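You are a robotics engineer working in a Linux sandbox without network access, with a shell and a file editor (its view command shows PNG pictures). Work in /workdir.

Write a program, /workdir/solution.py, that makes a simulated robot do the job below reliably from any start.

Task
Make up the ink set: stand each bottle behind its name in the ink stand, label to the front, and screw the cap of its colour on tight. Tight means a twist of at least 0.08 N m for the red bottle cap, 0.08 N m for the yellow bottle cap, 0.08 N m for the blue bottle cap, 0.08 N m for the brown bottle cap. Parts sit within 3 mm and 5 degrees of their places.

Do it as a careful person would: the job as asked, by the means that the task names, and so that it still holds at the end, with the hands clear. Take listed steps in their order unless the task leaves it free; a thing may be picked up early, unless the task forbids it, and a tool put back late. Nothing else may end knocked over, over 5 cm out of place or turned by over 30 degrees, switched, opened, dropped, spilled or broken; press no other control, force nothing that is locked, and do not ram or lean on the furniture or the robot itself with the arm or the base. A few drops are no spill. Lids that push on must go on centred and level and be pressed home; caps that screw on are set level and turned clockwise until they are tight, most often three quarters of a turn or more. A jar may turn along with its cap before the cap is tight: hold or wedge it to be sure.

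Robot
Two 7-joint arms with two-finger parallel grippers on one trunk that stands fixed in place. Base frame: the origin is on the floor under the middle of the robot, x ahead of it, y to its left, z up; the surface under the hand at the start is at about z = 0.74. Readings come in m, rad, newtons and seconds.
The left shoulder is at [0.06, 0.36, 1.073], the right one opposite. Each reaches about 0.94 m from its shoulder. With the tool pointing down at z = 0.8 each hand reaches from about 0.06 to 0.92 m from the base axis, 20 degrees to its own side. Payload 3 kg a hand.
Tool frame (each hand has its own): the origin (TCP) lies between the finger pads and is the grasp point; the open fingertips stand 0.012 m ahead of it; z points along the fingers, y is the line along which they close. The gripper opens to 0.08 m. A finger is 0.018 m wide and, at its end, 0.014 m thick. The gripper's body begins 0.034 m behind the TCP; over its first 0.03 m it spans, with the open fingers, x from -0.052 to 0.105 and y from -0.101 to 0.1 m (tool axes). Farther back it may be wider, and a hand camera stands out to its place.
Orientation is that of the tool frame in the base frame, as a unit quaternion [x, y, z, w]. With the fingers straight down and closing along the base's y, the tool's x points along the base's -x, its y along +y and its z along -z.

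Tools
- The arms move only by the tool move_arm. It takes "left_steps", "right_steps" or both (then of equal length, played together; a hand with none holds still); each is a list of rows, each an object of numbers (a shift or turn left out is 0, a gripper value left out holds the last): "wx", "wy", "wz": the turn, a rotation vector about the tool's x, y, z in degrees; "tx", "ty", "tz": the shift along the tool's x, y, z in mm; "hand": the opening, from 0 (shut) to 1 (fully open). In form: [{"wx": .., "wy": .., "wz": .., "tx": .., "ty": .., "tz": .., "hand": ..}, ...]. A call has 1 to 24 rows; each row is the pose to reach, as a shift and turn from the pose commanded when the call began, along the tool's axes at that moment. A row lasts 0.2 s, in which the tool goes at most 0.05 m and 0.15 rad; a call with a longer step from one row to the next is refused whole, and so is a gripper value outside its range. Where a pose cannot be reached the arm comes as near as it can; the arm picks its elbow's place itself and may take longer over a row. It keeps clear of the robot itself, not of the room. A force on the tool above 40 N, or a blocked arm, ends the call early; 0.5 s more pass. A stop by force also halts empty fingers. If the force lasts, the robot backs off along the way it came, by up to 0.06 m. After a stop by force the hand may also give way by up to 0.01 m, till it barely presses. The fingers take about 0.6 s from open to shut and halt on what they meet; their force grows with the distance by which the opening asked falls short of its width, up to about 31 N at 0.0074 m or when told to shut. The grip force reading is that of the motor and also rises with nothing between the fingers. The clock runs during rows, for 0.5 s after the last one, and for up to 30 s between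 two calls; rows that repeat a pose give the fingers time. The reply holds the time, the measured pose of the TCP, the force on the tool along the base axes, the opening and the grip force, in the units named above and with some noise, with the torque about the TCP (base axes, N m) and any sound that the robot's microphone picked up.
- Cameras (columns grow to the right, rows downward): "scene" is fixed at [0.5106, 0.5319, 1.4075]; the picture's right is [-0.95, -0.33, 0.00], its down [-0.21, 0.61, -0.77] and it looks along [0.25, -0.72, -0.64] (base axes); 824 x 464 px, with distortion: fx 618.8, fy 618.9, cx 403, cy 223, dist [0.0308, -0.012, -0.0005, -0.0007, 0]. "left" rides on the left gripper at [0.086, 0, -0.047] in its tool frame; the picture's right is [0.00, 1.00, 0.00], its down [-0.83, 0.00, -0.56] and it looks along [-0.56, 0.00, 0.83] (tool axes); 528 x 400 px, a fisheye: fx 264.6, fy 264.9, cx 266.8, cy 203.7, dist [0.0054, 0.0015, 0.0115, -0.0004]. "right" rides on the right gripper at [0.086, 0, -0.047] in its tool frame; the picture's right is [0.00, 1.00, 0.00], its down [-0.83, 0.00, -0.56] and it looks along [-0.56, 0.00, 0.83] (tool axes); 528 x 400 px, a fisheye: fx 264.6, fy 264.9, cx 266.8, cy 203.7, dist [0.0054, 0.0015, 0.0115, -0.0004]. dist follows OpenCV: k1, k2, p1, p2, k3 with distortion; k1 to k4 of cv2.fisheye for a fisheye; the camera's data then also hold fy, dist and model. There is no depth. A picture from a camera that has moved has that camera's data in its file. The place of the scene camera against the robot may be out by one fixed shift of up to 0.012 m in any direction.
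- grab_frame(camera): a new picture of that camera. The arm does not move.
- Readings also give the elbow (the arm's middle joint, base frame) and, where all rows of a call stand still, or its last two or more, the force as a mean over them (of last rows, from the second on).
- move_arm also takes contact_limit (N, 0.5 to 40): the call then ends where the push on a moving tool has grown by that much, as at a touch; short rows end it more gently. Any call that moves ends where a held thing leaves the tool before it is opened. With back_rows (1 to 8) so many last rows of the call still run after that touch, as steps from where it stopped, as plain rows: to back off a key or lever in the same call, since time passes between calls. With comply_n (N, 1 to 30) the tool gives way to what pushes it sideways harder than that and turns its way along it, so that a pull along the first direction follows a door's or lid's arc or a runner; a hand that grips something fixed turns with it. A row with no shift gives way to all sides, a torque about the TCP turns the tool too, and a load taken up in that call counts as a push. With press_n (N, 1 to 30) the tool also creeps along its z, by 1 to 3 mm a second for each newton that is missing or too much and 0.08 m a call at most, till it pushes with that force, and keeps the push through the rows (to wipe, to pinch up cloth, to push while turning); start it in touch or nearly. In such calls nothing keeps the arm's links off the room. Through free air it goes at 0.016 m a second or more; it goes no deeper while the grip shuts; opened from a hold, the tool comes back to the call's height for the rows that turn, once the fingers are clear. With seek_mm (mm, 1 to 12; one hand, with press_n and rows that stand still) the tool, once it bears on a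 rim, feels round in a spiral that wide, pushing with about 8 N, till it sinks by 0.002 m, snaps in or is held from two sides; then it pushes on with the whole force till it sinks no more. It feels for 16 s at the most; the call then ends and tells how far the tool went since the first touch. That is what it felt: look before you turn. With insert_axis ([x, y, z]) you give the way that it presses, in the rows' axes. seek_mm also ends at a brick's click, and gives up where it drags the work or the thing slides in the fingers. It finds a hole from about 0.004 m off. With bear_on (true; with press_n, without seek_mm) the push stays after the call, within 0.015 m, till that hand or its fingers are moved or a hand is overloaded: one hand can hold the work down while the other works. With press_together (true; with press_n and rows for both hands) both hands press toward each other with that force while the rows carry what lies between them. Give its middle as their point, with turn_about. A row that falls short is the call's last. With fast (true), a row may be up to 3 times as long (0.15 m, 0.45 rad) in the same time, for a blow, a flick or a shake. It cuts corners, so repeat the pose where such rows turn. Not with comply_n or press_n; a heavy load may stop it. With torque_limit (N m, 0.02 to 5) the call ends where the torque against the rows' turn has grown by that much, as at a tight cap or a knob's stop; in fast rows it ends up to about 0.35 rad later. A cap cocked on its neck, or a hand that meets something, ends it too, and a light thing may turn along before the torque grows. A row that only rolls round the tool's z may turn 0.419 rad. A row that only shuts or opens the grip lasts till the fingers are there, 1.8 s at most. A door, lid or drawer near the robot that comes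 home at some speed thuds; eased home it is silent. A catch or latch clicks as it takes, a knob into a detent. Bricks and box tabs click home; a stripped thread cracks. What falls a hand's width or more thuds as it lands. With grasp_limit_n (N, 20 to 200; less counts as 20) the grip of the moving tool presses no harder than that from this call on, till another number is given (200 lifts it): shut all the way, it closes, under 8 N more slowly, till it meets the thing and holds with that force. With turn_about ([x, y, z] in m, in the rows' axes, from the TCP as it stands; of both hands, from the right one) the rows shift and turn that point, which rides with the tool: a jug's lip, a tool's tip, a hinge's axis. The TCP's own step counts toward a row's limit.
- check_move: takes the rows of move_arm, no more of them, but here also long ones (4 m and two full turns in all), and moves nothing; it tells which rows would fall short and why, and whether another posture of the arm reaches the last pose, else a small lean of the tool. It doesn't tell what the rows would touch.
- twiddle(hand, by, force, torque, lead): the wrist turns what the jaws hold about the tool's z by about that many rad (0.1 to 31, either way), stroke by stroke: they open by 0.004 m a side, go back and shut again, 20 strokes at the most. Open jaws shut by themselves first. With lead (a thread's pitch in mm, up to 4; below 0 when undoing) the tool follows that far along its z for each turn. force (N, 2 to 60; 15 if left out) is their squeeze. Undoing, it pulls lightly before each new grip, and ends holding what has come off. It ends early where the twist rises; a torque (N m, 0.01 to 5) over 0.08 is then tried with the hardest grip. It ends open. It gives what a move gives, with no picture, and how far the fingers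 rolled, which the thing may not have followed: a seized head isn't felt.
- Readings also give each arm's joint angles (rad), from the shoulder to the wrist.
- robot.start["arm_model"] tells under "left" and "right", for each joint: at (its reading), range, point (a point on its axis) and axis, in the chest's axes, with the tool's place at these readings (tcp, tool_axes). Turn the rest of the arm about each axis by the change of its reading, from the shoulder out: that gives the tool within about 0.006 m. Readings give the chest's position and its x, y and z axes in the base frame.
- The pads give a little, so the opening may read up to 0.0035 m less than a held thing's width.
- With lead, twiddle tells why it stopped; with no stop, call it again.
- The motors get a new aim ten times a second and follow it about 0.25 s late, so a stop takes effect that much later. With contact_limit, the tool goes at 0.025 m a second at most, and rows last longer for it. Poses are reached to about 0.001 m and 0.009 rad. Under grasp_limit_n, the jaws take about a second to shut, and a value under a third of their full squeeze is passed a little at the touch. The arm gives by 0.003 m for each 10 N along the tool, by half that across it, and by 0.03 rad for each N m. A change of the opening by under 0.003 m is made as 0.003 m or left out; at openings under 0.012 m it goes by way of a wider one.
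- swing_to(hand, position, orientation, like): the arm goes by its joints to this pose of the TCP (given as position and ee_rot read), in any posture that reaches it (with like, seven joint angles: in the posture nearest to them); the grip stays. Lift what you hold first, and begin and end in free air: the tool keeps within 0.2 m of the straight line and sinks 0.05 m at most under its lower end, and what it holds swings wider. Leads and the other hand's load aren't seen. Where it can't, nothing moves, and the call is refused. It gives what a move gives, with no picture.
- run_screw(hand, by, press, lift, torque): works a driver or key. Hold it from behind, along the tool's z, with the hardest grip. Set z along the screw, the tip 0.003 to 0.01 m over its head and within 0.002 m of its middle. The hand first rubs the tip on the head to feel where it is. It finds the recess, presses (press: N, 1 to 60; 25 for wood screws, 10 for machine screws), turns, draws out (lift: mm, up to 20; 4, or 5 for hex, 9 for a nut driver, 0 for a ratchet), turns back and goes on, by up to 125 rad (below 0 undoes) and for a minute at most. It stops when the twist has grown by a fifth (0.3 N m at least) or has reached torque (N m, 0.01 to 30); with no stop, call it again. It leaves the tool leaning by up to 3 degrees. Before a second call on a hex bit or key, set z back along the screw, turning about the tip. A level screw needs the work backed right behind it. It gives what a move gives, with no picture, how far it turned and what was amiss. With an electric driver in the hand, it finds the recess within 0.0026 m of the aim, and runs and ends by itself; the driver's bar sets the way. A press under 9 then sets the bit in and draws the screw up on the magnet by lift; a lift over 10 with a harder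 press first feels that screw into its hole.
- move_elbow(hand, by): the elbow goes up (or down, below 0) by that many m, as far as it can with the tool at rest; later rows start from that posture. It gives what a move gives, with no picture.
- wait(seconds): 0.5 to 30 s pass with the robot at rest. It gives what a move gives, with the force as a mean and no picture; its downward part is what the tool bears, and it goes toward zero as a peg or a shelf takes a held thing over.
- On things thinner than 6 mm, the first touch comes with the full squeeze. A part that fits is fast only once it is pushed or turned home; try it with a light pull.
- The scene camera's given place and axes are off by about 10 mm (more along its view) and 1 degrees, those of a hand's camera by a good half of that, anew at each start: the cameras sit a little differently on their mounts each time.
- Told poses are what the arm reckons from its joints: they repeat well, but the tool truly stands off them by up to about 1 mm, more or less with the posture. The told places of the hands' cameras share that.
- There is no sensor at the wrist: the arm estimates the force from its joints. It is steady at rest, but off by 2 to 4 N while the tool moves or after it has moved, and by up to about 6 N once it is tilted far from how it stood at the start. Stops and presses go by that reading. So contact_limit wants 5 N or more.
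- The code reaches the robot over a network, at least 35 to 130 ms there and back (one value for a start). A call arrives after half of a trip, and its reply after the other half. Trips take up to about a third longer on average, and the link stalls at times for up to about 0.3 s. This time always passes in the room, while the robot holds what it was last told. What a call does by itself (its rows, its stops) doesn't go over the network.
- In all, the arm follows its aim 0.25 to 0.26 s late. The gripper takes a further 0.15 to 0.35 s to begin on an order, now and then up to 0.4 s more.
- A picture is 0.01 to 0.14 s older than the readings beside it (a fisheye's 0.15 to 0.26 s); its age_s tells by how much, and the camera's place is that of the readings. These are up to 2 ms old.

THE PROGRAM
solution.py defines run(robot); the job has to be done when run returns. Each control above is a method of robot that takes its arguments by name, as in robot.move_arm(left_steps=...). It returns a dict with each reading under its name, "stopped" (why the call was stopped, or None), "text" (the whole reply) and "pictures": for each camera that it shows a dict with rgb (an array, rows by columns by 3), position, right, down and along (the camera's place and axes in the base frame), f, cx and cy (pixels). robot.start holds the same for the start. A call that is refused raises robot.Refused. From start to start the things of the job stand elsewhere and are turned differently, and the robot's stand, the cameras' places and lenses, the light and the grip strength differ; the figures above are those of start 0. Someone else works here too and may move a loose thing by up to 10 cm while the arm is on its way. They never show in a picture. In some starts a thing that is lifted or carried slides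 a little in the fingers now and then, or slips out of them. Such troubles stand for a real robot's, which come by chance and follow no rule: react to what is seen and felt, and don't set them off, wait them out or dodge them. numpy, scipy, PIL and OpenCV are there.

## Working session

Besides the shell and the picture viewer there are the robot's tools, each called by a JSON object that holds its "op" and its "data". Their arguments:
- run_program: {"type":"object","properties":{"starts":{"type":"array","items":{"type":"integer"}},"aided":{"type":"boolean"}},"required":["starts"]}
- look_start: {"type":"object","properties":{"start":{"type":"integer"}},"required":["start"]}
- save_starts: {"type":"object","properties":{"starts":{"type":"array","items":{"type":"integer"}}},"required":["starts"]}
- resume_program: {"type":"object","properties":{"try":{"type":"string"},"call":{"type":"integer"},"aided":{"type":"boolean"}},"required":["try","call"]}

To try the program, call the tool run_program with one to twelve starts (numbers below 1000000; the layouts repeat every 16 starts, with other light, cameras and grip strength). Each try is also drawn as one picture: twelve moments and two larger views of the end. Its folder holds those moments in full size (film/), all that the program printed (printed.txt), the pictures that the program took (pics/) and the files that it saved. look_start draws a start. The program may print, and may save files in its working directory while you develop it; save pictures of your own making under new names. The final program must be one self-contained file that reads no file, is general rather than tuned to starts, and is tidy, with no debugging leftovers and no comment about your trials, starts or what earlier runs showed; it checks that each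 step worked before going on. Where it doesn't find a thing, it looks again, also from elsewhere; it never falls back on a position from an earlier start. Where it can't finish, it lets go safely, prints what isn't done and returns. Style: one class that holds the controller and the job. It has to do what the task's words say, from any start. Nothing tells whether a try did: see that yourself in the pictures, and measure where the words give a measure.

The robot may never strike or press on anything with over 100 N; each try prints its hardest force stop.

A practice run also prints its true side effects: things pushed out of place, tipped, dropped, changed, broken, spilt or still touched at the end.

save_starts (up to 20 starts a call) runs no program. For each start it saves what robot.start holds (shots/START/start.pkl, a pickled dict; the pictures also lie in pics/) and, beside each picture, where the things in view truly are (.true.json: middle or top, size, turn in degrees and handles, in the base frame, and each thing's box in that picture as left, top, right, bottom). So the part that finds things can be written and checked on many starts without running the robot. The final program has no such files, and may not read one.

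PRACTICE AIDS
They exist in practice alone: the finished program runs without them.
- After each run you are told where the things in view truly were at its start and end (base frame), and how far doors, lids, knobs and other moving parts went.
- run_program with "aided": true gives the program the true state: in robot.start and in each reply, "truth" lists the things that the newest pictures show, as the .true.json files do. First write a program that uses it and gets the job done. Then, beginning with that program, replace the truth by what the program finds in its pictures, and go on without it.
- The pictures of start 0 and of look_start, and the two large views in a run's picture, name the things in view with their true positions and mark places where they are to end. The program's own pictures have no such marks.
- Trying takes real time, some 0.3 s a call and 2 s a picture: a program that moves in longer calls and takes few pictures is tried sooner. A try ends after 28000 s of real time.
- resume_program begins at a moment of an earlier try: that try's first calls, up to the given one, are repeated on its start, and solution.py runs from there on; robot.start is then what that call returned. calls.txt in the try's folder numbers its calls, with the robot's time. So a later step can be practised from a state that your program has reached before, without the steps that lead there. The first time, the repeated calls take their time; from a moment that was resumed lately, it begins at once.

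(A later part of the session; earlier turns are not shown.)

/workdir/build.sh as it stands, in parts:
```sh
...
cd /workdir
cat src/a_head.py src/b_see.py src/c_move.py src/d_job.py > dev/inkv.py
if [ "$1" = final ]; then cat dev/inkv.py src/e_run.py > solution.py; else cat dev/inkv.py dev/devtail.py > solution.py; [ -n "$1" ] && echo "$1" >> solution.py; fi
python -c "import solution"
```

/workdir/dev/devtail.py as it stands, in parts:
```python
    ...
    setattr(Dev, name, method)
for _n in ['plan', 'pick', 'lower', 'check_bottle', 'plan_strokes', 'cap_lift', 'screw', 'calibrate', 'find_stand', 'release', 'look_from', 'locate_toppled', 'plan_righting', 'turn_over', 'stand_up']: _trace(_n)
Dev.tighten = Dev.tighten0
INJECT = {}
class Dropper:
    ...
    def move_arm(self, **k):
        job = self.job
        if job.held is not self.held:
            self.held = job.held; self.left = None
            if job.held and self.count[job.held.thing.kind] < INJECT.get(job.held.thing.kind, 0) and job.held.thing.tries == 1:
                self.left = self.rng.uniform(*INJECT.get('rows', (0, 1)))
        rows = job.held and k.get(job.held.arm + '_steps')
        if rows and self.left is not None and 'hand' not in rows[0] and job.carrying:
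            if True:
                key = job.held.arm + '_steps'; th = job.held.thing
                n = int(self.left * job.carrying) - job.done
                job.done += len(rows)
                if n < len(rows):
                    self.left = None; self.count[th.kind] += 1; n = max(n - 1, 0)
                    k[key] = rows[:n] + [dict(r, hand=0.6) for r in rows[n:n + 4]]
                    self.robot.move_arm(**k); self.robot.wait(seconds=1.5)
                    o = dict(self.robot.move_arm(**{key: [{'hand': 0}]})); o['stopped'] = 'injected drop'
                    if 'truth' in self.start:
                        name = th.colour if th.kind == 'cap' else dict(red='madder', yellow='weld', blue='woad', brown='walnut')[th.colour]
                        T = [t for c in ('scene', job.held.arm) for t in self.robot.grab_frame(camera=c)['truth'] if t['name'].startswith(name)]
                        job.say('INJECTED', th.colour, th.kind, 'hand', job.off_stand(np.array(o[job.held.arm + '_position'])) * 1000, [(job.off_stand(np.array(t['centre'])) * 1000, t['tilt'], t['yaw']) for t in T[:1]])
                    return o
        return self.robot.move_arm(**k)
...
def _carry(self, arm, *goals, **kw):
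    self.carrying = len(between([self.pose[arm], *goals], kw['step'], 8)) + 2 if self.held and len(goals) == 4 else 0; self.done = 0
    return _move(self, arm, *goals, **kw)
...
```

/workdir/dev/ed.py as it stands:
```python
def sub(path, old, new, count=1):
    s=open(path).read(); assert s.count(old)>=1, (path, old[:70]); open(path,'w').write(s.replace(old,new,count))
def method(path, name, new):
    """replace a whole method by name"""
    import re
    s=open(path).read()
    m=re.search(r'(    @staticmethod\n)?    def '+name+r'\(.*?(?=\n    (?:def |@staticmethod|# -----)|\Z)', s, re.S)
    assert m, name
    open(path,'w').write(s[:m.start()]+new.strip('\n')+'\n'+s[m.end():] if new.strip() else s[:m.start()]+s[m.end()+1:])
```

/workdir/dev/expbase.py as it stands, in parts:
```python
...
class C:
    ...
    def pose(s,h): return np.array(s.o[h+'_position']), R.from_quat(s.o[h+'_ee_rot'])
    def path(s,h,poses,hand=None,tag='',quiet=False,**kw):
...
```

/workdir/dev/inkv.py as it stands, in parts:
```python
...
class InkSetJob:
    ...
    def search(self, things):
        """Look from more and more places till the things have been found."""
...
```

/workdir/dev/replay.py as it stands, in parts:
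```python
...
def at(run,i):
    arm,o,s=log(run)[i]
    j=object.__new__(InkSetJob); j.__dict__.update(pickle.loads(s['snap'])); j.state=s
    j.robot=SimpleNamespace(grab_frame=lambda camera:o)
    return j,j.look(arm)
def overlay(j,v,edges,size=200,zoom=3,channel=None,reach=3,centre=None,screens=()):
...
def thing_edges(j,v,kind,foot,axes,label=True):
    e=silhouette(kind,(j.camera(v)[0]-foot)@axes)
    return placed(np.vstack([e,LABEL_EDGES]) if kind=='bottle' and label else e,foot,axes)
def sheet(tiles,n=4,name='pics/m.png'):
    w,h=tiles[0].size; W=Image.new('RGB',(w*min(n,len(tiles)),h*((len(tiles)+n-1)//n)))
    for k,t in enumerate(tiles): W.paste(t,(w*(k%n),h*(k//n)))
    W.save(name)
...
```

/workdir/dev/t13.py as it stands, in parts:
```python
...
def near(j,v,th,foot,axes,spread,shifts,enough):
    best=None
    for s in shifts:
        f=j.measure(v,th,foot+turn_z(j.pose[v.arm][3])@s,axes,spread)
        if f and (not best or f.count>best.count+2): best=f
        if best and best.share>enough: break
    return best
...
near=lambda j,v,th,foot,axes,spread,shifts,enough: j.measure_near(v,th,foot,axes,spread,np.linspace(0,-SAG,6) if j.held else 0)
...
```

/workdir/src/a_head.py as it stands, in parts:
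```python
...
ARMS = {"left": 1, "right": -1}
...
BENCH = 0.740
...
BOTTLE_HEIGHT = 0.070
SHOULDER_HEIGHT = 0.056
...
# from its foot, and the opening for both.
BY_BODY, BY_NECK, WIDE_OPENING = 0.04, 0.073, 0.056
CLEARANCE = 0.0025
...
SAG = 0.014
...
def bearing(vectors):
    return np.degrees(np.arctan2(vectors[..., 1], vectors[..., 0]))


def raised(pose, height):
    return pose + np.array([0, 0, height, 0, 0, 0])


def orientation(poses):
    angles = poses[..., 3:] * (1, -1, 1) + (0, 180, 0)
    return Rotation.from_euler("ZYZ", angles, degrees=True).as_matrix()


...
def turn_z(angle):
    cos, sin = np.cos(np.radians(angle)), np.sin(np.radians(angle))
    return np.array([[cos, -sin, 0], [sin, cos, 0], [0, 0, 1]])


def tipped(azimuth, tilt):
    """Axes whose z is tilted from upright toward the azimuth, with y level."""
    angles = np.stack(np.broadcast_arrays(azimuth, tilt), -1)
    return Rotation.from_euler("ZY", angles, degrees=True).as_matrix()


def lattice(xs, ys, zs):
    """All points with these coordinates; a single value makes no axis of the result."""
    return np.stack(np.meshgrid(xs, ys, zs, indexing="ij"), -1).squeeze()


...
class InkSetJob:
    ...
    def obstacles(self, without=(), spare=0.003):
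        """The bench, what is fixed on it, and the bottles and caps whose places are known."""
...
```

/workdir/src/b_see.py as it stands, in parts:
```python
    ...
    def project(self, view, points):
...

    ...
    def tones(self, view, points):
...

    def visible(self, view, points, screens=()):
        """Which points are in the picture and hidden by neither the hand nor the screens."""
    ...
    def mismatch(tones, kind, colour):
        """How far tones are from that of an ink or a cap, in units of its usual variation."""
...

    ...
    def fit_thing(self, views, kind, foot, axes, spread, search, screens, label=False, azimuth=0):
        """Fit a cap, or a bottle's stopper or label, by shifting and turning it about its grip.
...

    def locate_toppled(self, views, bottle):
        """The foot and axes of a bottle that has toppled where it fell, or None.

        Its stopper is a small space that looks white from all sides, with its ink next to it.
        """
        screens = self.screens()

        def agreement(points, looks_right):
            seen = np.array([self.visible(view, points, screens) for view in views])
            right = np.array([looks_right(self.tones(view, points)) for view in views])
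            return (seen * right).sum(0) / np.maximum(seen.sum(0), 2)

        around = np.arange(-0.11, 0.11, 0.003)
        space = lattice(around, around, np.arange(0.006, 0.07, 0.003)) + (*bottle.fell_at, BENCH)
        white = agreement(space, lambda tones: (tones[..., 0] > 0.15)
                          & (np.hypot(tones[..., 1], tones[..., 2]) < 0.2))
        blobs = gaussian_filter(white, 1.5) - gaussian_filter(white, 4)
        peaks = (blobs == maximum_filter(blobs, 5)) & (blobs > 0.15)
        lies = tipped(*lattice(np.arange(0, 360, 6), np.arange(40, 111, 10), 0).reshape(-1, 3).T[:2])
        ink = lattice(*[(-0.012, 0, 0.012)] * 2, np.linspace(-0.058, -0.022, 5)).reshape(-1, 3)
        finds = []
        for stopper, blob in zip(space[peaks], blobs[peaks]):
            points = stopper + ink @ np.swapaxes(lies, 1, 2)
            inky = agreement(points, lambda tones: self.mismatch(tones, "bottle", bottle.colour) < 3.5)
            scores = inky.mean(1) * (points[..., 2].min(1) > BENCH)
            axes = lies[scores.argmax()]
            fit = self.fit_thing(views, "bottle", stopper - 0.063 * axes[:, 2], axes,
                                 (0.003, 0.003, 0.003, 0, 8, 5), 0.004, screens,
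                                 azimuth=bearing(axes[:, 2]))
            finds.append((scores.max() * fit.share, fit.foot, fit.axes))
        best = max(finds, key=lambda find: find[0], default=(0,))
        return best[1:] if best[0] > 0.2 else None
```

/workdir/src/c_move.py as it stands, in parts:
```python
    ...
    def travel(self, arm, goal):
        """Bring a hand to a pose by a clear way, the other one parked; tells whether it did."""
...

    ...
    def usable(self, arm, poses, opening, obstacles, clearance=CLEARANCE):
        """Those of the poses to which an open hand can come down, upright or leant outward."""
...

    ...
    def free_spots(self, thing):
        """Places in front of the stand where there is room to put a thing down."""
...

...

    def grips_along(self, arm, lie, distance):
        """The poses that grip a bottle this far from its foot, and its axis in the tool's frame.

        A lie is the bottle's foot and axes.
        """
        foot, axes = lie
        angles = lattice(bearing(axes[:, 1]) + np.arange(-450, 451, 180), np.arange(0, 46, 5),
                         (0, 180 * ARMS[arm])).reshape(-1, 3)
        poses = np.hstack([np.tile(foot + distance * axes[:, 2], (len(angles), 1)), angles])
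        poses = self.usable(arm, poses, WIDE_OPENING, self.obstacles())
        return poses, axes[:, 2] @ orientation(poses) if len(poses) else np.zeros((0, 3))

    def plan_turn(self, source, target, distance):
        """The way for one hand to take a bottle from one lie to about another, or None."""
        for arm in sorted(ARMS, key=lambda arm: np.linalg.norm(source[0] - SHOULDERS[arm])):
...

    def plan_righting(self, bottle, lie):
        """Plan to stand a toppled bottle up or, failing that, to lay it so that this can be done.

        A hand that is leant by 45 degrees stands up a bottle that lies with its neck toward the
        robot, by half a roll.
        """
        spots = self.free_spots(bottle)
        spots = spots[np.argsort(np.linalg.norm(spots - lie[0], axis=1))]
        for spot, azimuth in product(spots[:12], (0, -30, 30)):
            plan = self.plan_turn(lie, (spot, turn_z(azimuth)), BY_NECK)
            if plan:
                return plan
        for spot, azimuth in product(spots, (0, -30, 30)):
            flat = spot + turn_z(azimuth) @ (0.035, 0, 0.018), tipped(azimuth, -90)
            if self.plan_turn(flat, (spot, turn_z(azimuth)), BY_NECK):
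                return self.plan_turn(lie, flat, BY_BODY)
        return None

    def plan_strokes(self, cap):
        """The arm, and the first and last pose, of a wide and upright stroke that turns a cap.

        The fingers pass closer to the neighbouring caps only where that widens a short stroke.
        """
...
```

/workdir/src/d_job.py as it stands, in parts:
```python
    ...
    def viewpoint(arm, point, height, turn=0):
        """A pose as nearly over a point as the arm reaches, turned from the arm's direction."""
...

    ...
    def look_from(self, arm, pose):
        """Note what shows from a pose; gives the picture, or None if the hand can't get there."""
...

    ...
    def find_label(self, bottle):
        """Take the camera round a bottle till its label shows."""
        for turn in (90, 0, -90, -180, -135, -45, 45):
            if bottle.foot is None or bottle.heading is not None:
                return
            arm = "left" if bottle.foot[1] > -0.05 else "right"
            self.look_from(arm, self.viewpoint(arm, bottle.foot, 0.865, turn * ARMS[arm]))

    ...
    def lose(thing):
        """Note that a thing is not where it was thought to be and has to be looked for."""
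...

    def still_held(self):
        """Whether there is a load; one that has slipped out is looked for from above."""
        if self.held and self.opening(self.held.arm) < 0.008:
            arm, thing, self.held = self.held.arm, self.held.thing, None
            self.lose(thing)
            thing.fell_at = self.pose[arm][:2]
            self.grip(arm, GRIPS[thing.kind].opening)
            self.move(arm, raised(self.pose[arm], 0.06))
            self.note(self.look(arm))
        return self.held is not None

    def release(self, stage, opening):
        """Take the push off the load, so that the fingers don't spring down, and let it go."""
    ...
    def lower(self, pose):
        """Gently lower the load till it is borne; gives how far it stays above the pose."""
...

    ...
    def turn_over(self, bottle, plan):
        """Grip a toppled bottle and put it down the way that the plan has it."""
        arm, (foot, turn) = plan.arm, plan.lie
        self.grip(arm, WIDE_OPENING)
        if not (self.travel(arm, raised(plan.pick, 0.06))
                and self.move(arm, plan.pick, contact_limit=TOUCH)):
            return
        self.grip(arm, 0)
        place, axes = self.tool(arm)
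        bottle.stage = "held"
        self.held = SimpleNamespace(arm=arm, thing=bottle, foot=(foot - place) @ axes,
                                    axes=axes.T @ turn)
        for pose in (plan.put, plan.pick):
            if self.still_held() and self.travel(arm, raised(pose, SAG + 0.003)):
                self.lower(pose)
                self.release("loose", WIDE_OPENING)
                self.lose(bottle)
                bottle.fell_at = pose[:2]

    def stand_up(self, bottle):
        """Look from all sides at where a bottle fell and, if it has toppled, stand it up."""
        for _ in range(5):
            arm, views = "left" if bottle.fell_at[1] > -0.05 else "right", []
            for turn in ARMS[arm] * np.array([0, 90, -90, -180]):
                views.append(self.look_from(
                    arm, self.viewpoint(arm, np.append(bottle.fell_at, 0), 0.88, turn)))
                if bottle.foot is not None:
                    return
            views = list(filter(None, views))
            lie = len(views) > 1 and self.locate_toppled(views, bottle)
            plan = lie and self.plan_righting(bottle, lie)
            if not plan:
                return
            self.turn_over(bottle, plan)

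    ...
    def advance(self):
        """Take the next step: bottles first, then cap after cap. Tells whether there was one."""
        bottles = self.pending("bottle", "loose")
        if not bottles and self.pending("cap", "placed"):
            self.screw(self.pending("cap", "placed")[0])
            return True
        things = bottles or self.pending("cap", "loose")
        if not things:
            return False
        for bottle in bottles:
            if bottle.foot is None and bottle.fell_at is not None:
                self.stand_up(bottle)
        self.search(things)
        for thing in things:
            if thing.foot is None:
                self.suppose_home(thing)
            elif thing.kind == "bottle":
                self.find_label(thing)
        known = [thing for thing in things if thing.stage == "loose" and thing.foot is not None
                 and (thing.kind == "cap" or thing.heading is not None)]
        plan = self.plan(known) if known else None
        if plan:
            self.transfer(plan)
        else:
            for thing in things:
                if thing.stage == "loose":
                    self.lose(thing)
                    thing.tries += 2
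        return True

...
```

View /workdir/runs/023_start213/film.png

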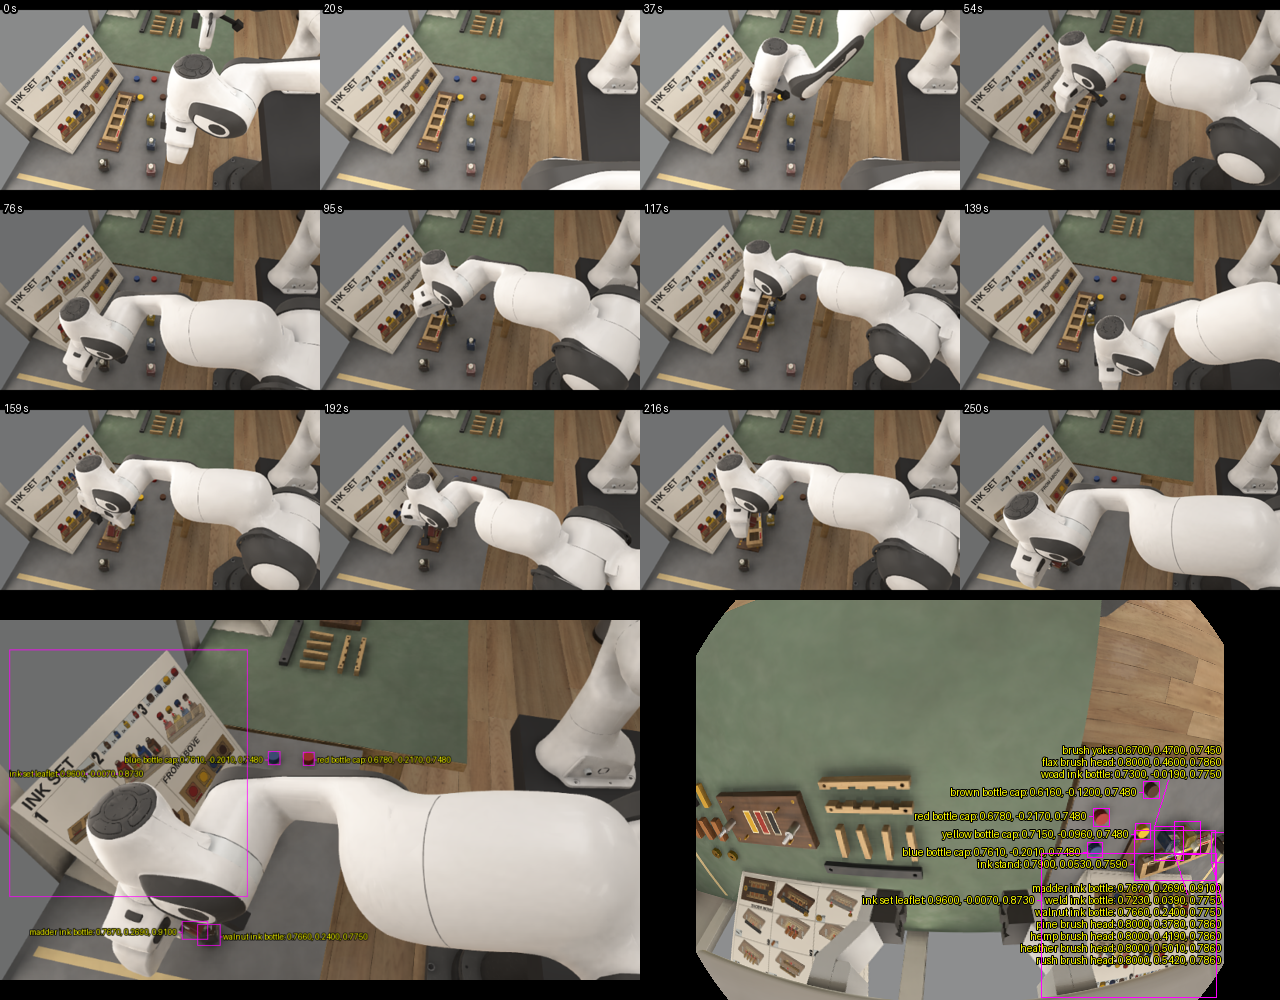

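```bash
cd /workdir && cat > dev/t23.py <<'E'
import sys,re,glob,time,ast; sys.path.insert(0,'dev')
from replay import *
def cases(pattern):
    for r in sorted(glob.glob('runs/'+pattern)):
        last=None
        for l in open(r+'/trace.txt'):
            m=re.search(r'TRUE LIE (\w+) (\[.*?\]) (\[.*\])',l)
            if m and ast.literal_eval(m[3]):
                T=ast.literal_eval(m[3])[0]
                if T[0][2]<0.82 and (m[1],T[0])!=last: yield r[5:],m[1],ast.literal_eval(m[2]),T
                last=(m[1],T[0])
def load(run,col,idx):
    vs=[]
    for k in idx:
        j,v=at(run,k); vs.append(v)
    return j,vs,j.things['bottle',col]
if __name__=='__main__':
    tiles=[]
    for n,(run,col,idx,T) in enumerate(cases(sys.argv[1])):
        j,vs,b=load(run,col,idx); t=time.time(); r=j.locate_toppled(vs,b)
        print(n,run,col,np.array(T[0])*1000,T[1:],'|',r and ((r[0]+0.035*r[1][:,2]-T[0])*1000,round(bearing(r[1][:,2])),round(np.degrees(np.arccos(r[1][2,2])))),getattr(j,'dbg',''),f'{time.time()-t:.1f}s')
        if str(n) in sys.argv[2:]:
            for v in vs:
                c=j.project(v,np.array(T[0]))
                e=thing_edges(j,v,'bottle',*(r or (np.array(T[0])-(0,0,.035),np.eye(3))),label=False)
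                tiles.append(overlay(j,v,e,size=170,zoom=2,centre=c,channel=(.3,.35,.35)))
    if tiles: sheet(tiles,4)
E
python dev/t23.py '023_*' 1 7 8 11
```

```text
0 023_start213 red [780.  96. 787.] (48, -90.0) | (array([-2.45,  3.56,  5.12]), -80, 56)  2.7s
1 023_start214 yellow [722.  57. 803.] (2, -105.0) | None  2.9s
2 023_start214 blue [730.   4. 783.] (0, -90.0) | None  3.0s
3 023_start214 brown [742. -48. 786.] (52, -90.0) | (array([-0.89,  1.88, -0.6 ]), -4, 52)  3.7s
4 023_start214 brown [ 578. -146.  763.] (90, -36.0) | (array([ 0.23,  0.15, -0.25]), -127, 86)  2.2s
5 023_start214 yellow [724.  57. 802.] (6, -101.0) | (array([-10.6 , -11.96, -19.8 ]), -119, 100)  2.5s
6 023_start214 yellow [727.  56. 801.] (13, -100.0) | None  2.3s
7 023_start214 yellow [732.  53. 800.] (22, -99.0) | (array([ -3.54,   3.41, -11.97]), -85, 92)  2.5s
8 023_start215 yellow [830.  56. 783.] (0, -90.0) | (array([-4.09, 27.71, 12.95]), -84, 62)  3.1s
9 023_start215 yellow [761.  61. 758.] (90, -32.0) | (array([ 0.38,  1.67, -3.55]), 60, 77)  3.3s
10 023_start216 yellow [678. 103. 758.] (90, -115.0) | None  1.7s
11 023_start216 blue [779.  54. 783.] (0, -90.0) | None  2.7s
12 023_start216 red [754. 154. 803.] (0, -87.0) | None  2.2s
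13 023_start216 brown [686. -25. 758.] (90, 55.0) | (array([8.16, 0.93, 8.7 ]), -161, 73)  2.4s
14 023_start216 brown [697. -22. 760.] (101, 17.0) | (array([ 0.15, -0.82,  0.  ]), -166, 98)  2.1s
```

View /workdir/pics/m.png

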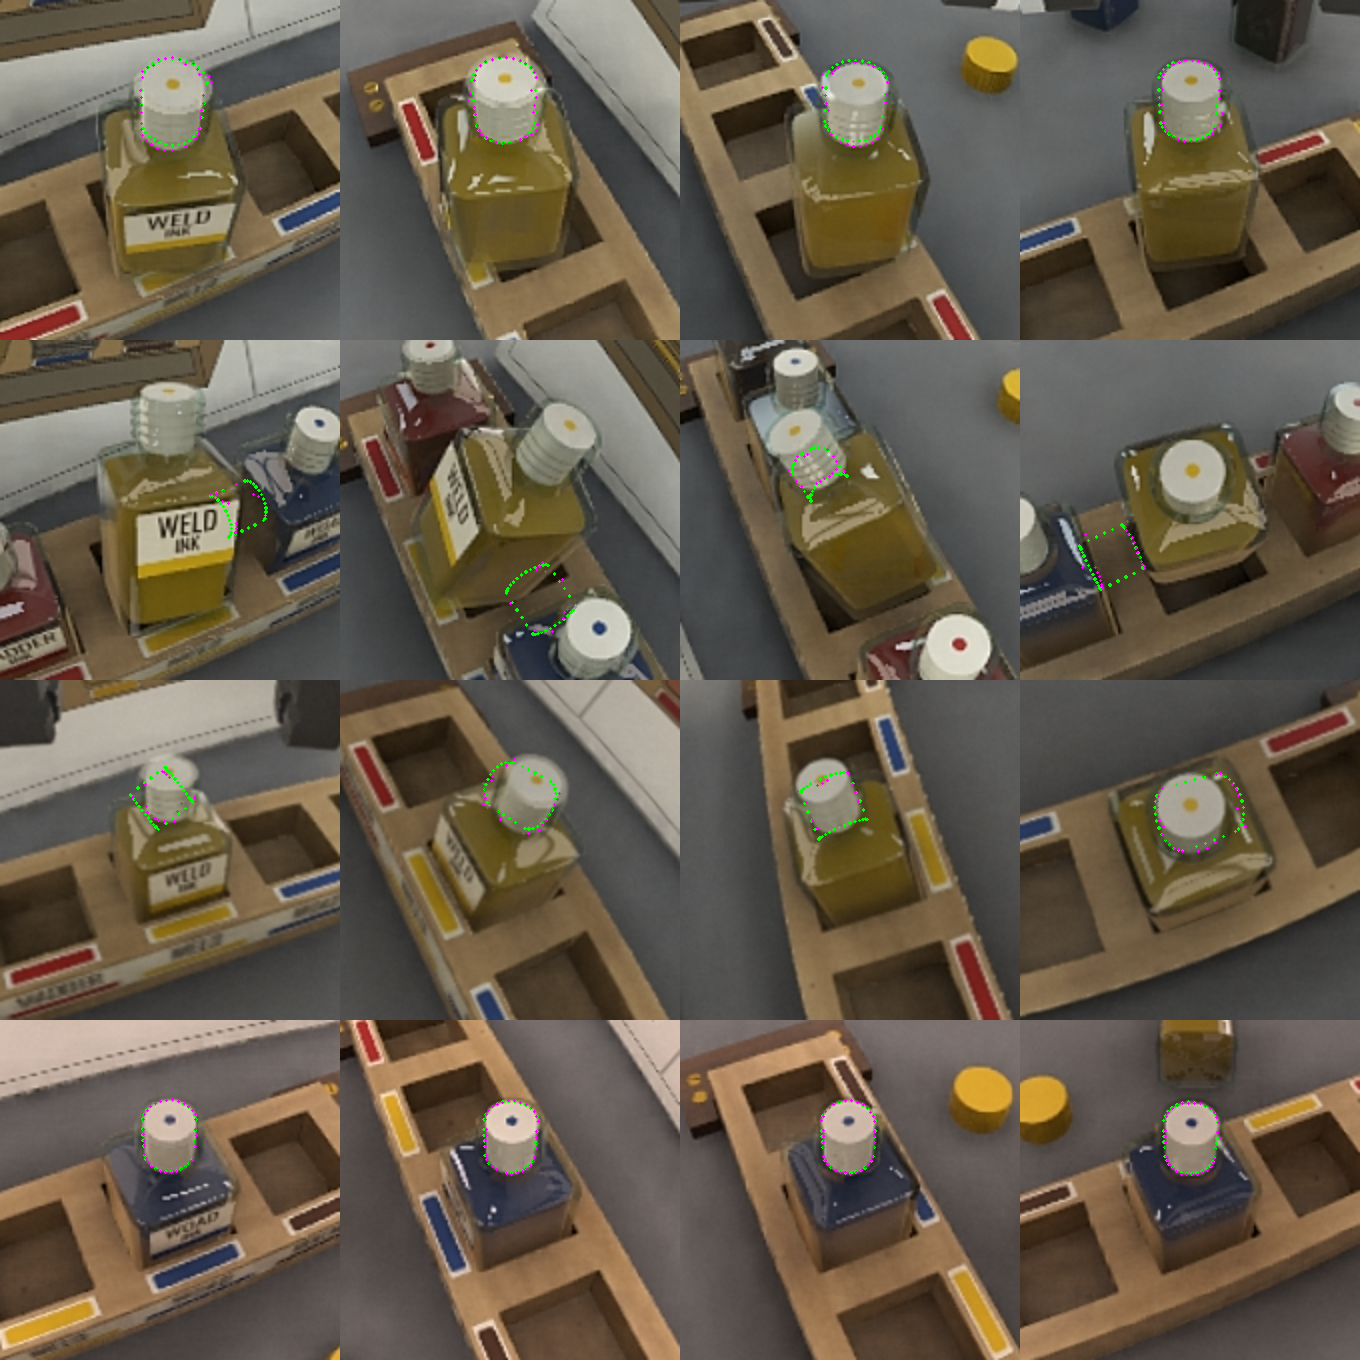

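```bash
cd /workdir && cat > /tmp/e.py <<'E'
import sys; sys.path.insert(0,'dev')
from ed import *
A,B,C,D=('src/a_head.py','src/b_see.py','src/c_move.py','src/d_job.py')
method(B,'locate_toppled','''
    def locate_toppled(self, views, bottle):
        """The foot and axes of a bottle that has toppled where it fell, or None.

        Its stopper is a small space that looks white from all sides, with its ink next to it.
        """
        screens = self.screens()

        def votes(points, rate):
            return np.mean([self.visible(view, points, screens) * rate(self.tones(view, points))
                            for view in views], 0)

        def white(tones):
            return (tones[..., 0] > 0.1) & (np.hypot(tones[..., 1], tones[..., 2]) < 0.2)

        def inky(tones):
            return np.exp(-(self.mismatch(tones, "bottle", bottle.colour) / 3) ** 2)

        around = np.arange(-0.13, 0.13, 0.003)
        space = lattice(around, around, np.arange(0.006, 0.105, 0.003)) + (*bottle.fell_at, BENCH)
        whites = votes(space, white)
        blobs = gaussian_filter(whites, 1.5) - gaussian_filter(whites, 4)
        peaks = (blobs == maximum_filter(blobs, 5)) & (blobs > 0.15)
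        lies = tipped(*lattice(np.arange(0, 360, 6), np.arange(0, 111, 10), 0).reshape(-1, 3).T[:2])
        ink = lattice(*[(-0.013, 0, 0.013)] * 2, np.linspace(-0.057, -0.014, 6)).reshape(-1, 3)
        finds = []; self.dbg = []
        for stopper, blob in zip(space[peaks], blobs[peaks]):
            points = stopper + ink @ np.swapaxes(lies, 1, 2)
            scores = votes(points, inky).mean(1) * (points[..., 2].min(1) > BENCH)
            if scores.max() < 0.08: continue
            axes = lies[scores.argmax()]
            fit = self.fit_thing(views, "bottle", stopper - 0.063 * axes[:, 2], axes,
                                 (0.003, 0.003, 0.003, 8, 8, 8), 0.004, screens)
            finds.append((scores.max() * fit.share, fit.foot, fit.axes))
            self.dbg.append((round(float(blob),2), round(float(scores.max()),2), int(fit.count), round(float(fit.share),2), round(np.degrees(np.arccos(axes[2,2])))))
        best = max(finds, key=lambda find: find[0], default=(0,))
        self.dbg = sorted(self.dbg, key=lambda d: -d[1]*d[3])[:2]
        return best[1:] if best[0] > 0.05 else None
''')
E
python /tmp/e.py; ./build.sh; python dev/t23.py '023_*' 0 9 10 13
```

```text
0 023_start213 red [780.  96. 787.] (48, -90.0) | (array([-5.84,  5.21,  8.01]), -77, 69) [(0.56, 0.44, 81, 0.56, 70), (0.19, 0.45, 47, 0.33, 110)] 8.9s
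1 023_start214 yellow [722.  57. 803.] (2, -105.0) | (array([-1.47,  0.79, -0.68]), -4, 3) [(0.48, 0.64, 116, 0.81, 0), (0.16, 0.56, 35, 0.24, 60)] 8.4s
2 023_start214 blue [730.   4. 783.] (0, -90.0) | (array([-2.  ,  1.06, -0.41]), -15, 2) [(0.49, 0.27, 131, 0.91, 20), (0.16, 0.29, 34, 0.24, 110)] 11.2s
3 023_start214 brown [742. -48. 786.] (52, -90.0) | (array([-3.55, -0.45,  3.63]), 2, 64) [(0.42, 0.43, 79, 0.55, 70), (0.37, 0.4, 41, 0.28, 40)] 9.9s
4 023_start214 brown [ 578. -146.  763.] (90, -36.0) | (array([ 1.37, -0.09,  1.53]), -128, 89) [(0.45, 0.55, 85, 0.59, 80), (0.18, 0.31, 37, 0.3, 80)] 6.1s
5 023_start214 yellow [724.  57. 802.] (6, -101.0) | (array([-0.8 ,  0.81, -0.35]), -6, 5) [(0.45, 0.59, 116, 0.81, 0), (0.18, 0.49, 27, 0.19, 60)] 7.7s
6 023_start214 yellow [727.  56. 801.] (13, -100.0) | (array([-0.57,  0.92, -0.08]), -20, 13) [(0.44, 0.59, 128, 0.89, 10), (0.23, 0.47, 41, 0.28, 60)] 8.5s
7 023_start214 yellow [732.  53. 800.] (22, -99.0) | (array([0.37, 0.38, 0.92]), -22, 21) [(0.41, 0.55, 125, 0.87, 20), (0.24, 0.42, 40, 0.28, 60)] 8.7s
8 023_start215 yellow [830.  56. 783.] (0, -90.0) | (array([-3.88, 24.1 , 14.85]), -83, 63) [(0.49, 0.37, 46, 0.32, 60), (0.18, 0.32, 38, 0.26, 100)] 8.9s
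9 023_start215 yellow [761.  61. 758.] (90, -32.0) | (array([-0.89,  1.65, -0.21]), 57, 85) [(0.43, 0.26, 90, 0.72, 90), (0.37, 0.23, 38, 0.35, 100)] 7.1s
10 023_start216 yellow [678. 103. 758.] (90, -115.0) | (array([-5.69,  1.9 , -0.28]), 150, 80) [(0.36, 0.52, 20, 0.2, 80), (0.17, 0.4, 30, 0.21, 50)] 7.8s
11 023_start216 blue [779.  54. 783.] (0, -90.0) | (array([-1.76, -0.55, -0.05]), 14, 4) [(0.53, 0.29, 129, 0.9, 30), (0.19, 0.33, 38, 0.27, 110)] 9.5s
12 023_start216 red [754. 154. 803.] (0, -87.0) | (array([ 0.09,  0.47, -0.23]), 25, 0) [(0.54, 0.51, 142, 0.99, 0), (0.15, 0.08, 35, 0.35, 110)] 8.0s
13 023_start216 brown [686. -25. 758.] (90, 55.0) | (array([1.43, 1.  , 3.47]), -165, 94) [(0.48, 0.66, 101, 0.7, 90), (0.22, 0.25, 47, 0.33, 100)] 11.1s
14 023_start216 brown [697. -22. 760.] (101, 17.0) | (array([-0.33, -0.05,  2.68]), -164, 103) [(0.53, 0.65, 97, 0.67, 100), (0.2, 0.25, 30, 0.21, 60)] 8.2s
```

View /workdir/pics/m.png

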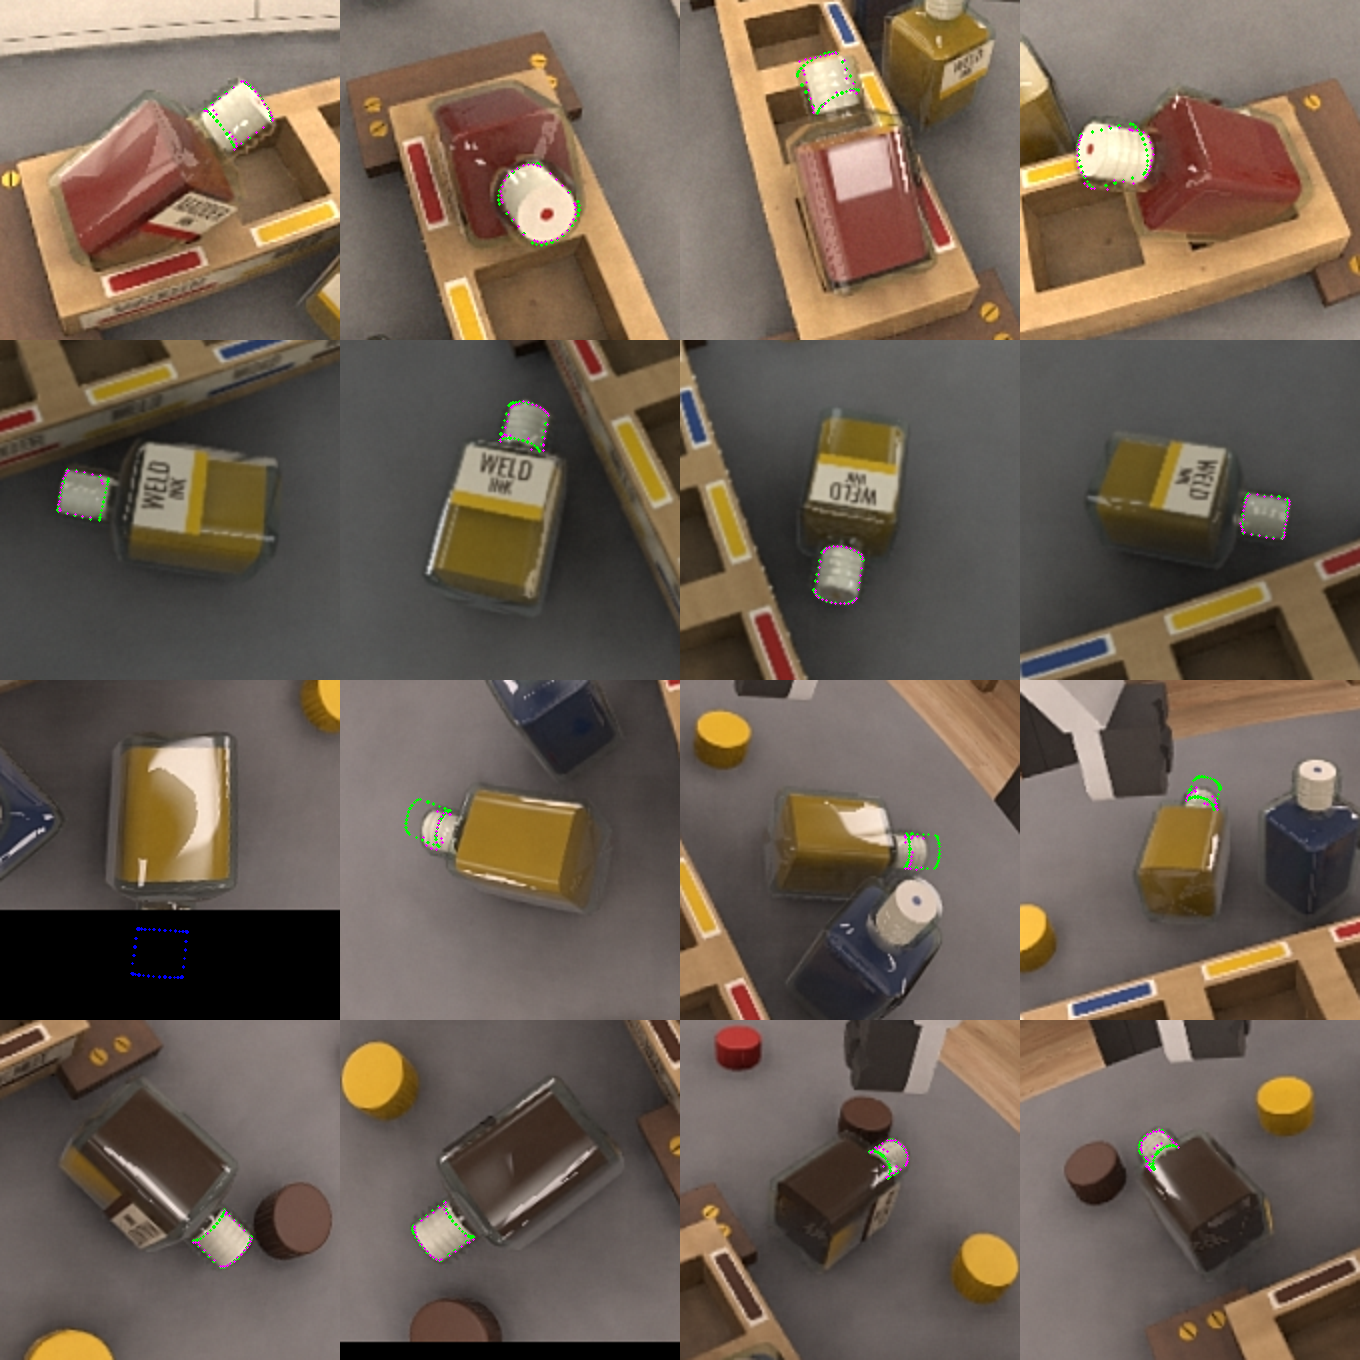

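```bash
cd /workdir && cat > /tmp/e.py <<'E'
import sys; sys.path.insert(0,'dev')
from ed import *
A,B,C,D=('src/a_head.py','src/b_see.py','src/c_move.py','src/d_job.py')
method(B,'locate_toppled','''
    def find_stoppers(self, views, near, screens):
        """The three spots near a place that look most like a white knob from all sides."""
        around = np.arange(-0.13, 0.13, 0.003)
        space = lattice(around, around, np.arange(0.006, 0.105, 0.003)) + (*near, BENCH)
        white = np.zeros(space.shape[:3])
        for view in views:
            light, *hue = np.moveaxis(self.tones(view, space), -1, 0)
            white += (light > 0.1) & (np.hypot(*hue) < 0.2) & self.visible(view, space, screens)
        knobs = gaussian_filter(white, 1.5) - gaussian_filter(white, 4)
        peaks = knobs == maximum_filter(knobs, 5)
        return space[peaks][np.argsort(-knobs[peaks])[:3]]

    def locate_fallen(self, views, bottle):
        """The foot and axes of a fallen bottle, told by its stopper and its ink, or None."""
        screens, finds = self.screens(), []; self.dbg = []
        body = lattice(*[(-0.013, 0, 0.013)] * 2, np.linspace(0.006, 0.049, 6)).reshape(-1, 3)

        def inkiness(feet, axes):
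            points = feet[..., None, :] + body @ np.swapaxes(axes, -1, -2)
            misses = [self.mismatch(self.tones(view, points), "bottle", bottle.colour)
                      for view in views]
            return np.exp(-np.square(misses) / 9).mean((0, -1)) * (points[..., 2].min(-1) > BENCH)

        for stopper in self.find_stoppers(views, bottle.fell_at, screens):
            for tilt in range(0, 111, 15):
                axes = tipped(np.arange(0, 360, 5), tilt)
                feet = stopper - axes[..., 2] * (SHOULDER_HEIGHT + BOTTLE_HEIGHT) / 2
                best = inkiness(feet, axes).argmax()
                fit = self.fit_thing(views, "bottle", feet[best], axes[best],
                                     (0.003, 0.003, 0.003, 8, 8, 8), 0.004, screens)
                finds.append((fit.share ** 2 * inkiness(fit.foot, fit.axes), fit.foot, fit.axes))
                self.dbg.append((round(float(finds[-1][0]),2), round(float(fit.share),2), tilt, round(np.degrees(np.arccos(fit.axes[2,2])))))
        score, *lie = max(finds, key=lambda find: find[0])
        self.dbg = sorted(self.dbg)[::-1][:3]
        return lie if score > 0.02 else None
''')
sub(A,'''BY_BODY, BY_NECK, WIDE_OPENING = 0.04, 0.073, 0.056''','''BY_BODY, BY_NECK, WIDE_OPENING = (0.042, 0.034, 0.05), 0.073, 0.05''')
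method(C,'grips_along','''
    def grips_along(self, arm, lie, distance):
        """The poses that grip a bottle this far from its foot, and its axis in the tool's frame.

        A lie is the bottle's foot and axes.
        """
        foot, axis = lie[0], lie[1][:, 2]
        angles = lattice(bearing(axis) + np.arange(-450, 451, 15), np.arange(0, 46, 5),
                         (0, 180 * ARMS[arm])).reshape(-1, 3)
        poses = np.hstack([np.tile(foot + distance * axis, (len(angles), 1)), angles])
        across = abs(orientation(poses)[..., 1] @ axis) < 0.15
        poses = self.usable(arm, poses[across], WIDE_OPENING, self.obstacles())
        return poses, axis @ orientation(poses)
''')
method(C,'plan_righting','''
    def plan_righting(self, bottle, lie):
        """Plan to stand a toppled bottle up or, failing that, to lay it so that this can be done.

        A hand that is leant by 45 degrees stands up a bottle that lies with its neck toward the
        robot, by half a roll.
        """
        spots = self.free_spots(bottle)
        spots = spots[np.argsort(np.linalg.norm(spots - lie[0], axis=1))][::2]
        for spot in spots[:10]:
            plan = self.plan_turn(lie, (spot, np.eye(3)), BY_NECK)
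            if plan:
                return plan
        for spot, azimuth in product(spots, (0, -30, 30)):
            flat = spot + turn_z(azimuth) @ (0.035, 0, 0.018), tipped(azimuth, -90)
            if self.plan_turn(flat, (spot, np.eye(3)), BY_NECK):
                for distance in BY_BODY:
                    plan = self.plan_turn(lie, flat, distance)
                    if plan:
                        return plan
        return None
''')
sub(D,'''        for pose in (plan.put, plan.pick):
            if self.still_held() and self.travel(arm, raised(pose, SAG + 0.003)):
                self.lower(pose)
                self.release("loose", WIDE_OPENING)
                self.lose(bottle)
                bottle.fell_at = pose[:2]
''','''        self.travel(arm, raised(plan.put, 0.025))
        if self.still_held():
            self.lower(raised(self.pose[arm], plan.put[2] - 0.005 - self.pose[arm][2]))
        if self.still_held():
            self.release("loose", WIDE_OPENING)
            self.lose(bottle)
            bottle.fell_at = self.pose[arm][:2]
''')
method(D,'stand_up','''
    def recover(self, bottle):
        """Look from all sides at where a bottle fell and, if it has toppled, stand it up."""
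        for _ in range(6):
            arm, views = "left" if bottle.fell_at[1] > -0.05 else "right", []
            for turn in ARMS[arm] * np.array([0, 90, -90, -180]):
                views.append(self.look_from(arm, self.viewpoint(arm, bottle.fell_at, 0.89, turn)))
                if bottle.foot is not None:
                    return
            views = list(filter(None, views))
            lie = len(views) > 1 and self.locate_fallen(views, bottle)
            if not lie:
                return
            foot, axis = lie[0], lie[1][:, 2]
            stopper = foot + SHOULDER_HEIGHT * axis
            if np.linalg.norm((stopper - bottle.fell_at)[:2]) > 0.05:
                bottle.fell_at = stopper
            elif axis[2] > np.cos(np.radians(6)):
                bottle.foot = stopper - (0, 0, SHOULDER_HEIGHT)
                return
            else:
                plan = self.plan_righting(bottle, lie)
                if not plan:
                    return
                self.turn_over(bottle, plan)
''')
sub(D,'self.stand_up(','self.recover(')
sub(D,'fell_at = self.pose[arm][:2]','fell_at = self.pose[arm][:3]',2)
sub(B,'+ (*near, BENCH)','+ (*near[:2], BENCH)')
sub(D,'self.viewpoint(arm, bottle.foot, 0.865, turn * ARMS[arm]))','''self.viewpoint(arm, bottle.foot, bottle.foot[2] + 0.125,
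                                               turn * ARMS[arm]))''')
T='dev/devtail.py'
s=open(T).read().replace('locate_toppled','locate_fallen').replace("'stand_up'","'recover'")
s=s.replace("if job.held and self.count[job.held.thing.kind] < INJECT.get(job.held.thing.kind, 0) and job.held.thing.tries == 1:","if job.held and hasattr(job.held, 'gripped') and self.count[job.held.thing.kind] < INJECT.get(job.held.thing.kind, 0) and job.held.thing.tries == 1:")
s=s.replace("kw['step'], 8)","kw.get('step', .035), 8)")
open(T,'w').write(s)
s=open('dev/t23.py').read().replace('locate_toppled','locate_fallen').replace("    return j,vs,j","    b=j.things['bottle',col]; b.fell_at=np.append(b.fell_at,0)[:3]\n    return j,vs,j"); open('dev/t23.py','w').write(s)
E
python /tmp/e.py; ./build.sh; python dev/t23.py '023_*'
```

```text
0 023_start213 red [780.  96. 787.] (48, -90.0) | (array([ 1.06, -0.73, -2.07]), -94, 43) [(0.29, 0.78, 45, 43), (0.27, 0.75, 30, 40), (0.21, 0.66, 60, 50)] 2.8s
1 023_start214 yellow [722.  57. 803.] (2, -105.0) | (array([-1.47,  0.79, -0.68]), -4, 3) [(0.42, 0.81, 0, 3), (0.38, 0.8, 30, 6), (0.38, 0.78, 15, 1)] 2.5s
2 023_start214 blue [730.   4. 783.] (0, -90.0) | (array([-1.14,  1.11, -0.45]), -53, 1) [(0.31, 0.94, 0, 1), (0.28, 0.92, 15, 2), (0.25, 0.89, 30, 4)] 2.3s
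3 023_start214 brown [742. -48. 786.] (52, -90.0) | (array([ 0.47,  0.99, -2.25]), -2, 48) [(0.21, 0.72, 30, 48), (0.21, 0.69, 60, 52), (0.21, 0.69, 45, 51)] 2.2s
4 023_start214 brown [ 578. -146.  763.] (90, -36.0) | (array([ 2.46, -0.46,  4.76]), -130, 94) [(0.22, 0.63, 90, 94), (0.15, 0.58, 105, 109), (0.04, 0.41, 45, 47)] 2.2s
5 023_start214 yellow [724.  57. 802.] (6, -101.0) | (array([-1.62,  0.97, -0.25]), -8, 7) [(0.41, 0.82, 15, 7), (0.39, 0.81, 0, 5), (0.32, 0.75, 30, 9)] 2.2s
6 023_start214 yellow [727.  56. 801.] (13, -100.0) | (array([-0.75,  0.99, -0.04]), -20, 14) [(0.47, 0.9, 15, 14), (0.45, 0.9, 30, 15), (0.41, 0.86, 45, 19)] 2.5s
7 023_start214 yellow [732.  53. 800.] (22, -99.0) | (array([ 98.51, -41.78, -38.64]), 157, 89) [(0.02, 0.3, 90, 89), (0.02, 0.24, 105, 104), (0.01, 0.22, 90, 89)] 2.3s
8 023_start215 yellow [830.  56. 783.] (0, -90.0) | (array([-2.12,  2.03,  0.05]), -49, 4) [(0.29, 0.79, 15, 4), (0.27, 0.75, 0, 1), (0.13, 0.56, 30, 18)] 2.2s
9 023_start215 yellow [761.  61. 758.] (90, -32.0) | (array([-0.85,  1.61, -0.19]), 57, 85) [(0.2, 0.73, 90, 85), (0.1, 0.56, 105, 107), (0.08, 0.55, 90, 90)] 2.2s
10 023_start216 yellow [678. 103. 758.] (90, -115.0) | (array([236.5 ,  49.98,  12.51]), 170, 110) [(0.05, 0.43, 105, 110), (0.04, 0.38, 90, 93), (0.02, 0.28, 105, 98)] 2.1s
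11 023_start216 blue [779.  54. 783.] (0, -90.0) | (array([-0.26, -0.38, -0.11]), 39, 1) [(0.34, 0.96, 0, 1), (0.32, 0.96, 15, 2), (0.29, 0.9, 30, 4)] 2.2s
12 023_start216 red [754. 154. 803.] (0, -87.0) | (array([ 0.09,  0.47, -0.23]), 25, 0) [(0.51, 0.99, 0, 0), (0.5, 0.97, 30, 2), (0.48, 0.99, 15, 1)] 2.3s
13 023_start216 brown [686. -25. 758.] (90, 55.0) | (array([1.51, 0.61, 3.4 ]), -166, 94) [(0.33, 0.71, 90, 94), (0.12, 0.49, 105, 115), (0.01, 0.21, 105, 103)] 2.3s
14 023_start216 brown [697. -22. 760.] (101, 17.0) | (array([-0.26,  0.37, -0.88]), -163, 96) [(0.31, 0.69, 90, 96), (0.27, 0.64, 105, 109), (0.0, 0.62, 75, 81)] 2.4s
```

```bash
cd /workdir && cat > /tmp/e.py <<'E'
import sys; sys.path.insert(0,'dev')
from ed import *
A,B,C,D=('src/a_head.py','src/b_see.py','src/c_move.py','src/d_job.py')
sub(B,'The three spots near','The spots near')
sub(B,'np.argsort(-knobs[peaks])[:3]]','np.argsort(-knobs[peaks])[:10]]')
sub(B,'score > 0.02','score > 0.08')
sub(D,'bottle.fell_at, 0.89, turn','bottle.fell_at, 0.91, turn')
E
python /tmp/e.py; ./build.sh; python dev/t23.py '023_*' | grep -E "^(7|10) "; sed -i 's/; self.dbg = \[\]//; /self.dbg/d' src/b_see.py;  ./build.sh "INJECT.update(cap=0, bottle=4, rows=(0.55,0.97), nocaps=1)"
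```

```text
7 023_start214 yellow [732.  53. 800.] (22, -99.0) | (array([-0.46,  1.28,  1.43]), -25, 24) [(0.43, 0.86, 30, 24), (0.41, 0.87, 15, 20), (0.31, 0.76, 0, 16)] 5.8s
10 023_start216 yellow [678. 103. 758.] (90, -115.0) | None [(0.05, 0.43, 105, 110), (0.04, 0.38, 90, 93), (0.04, 0.31, 105, 105)] 5.7s
```

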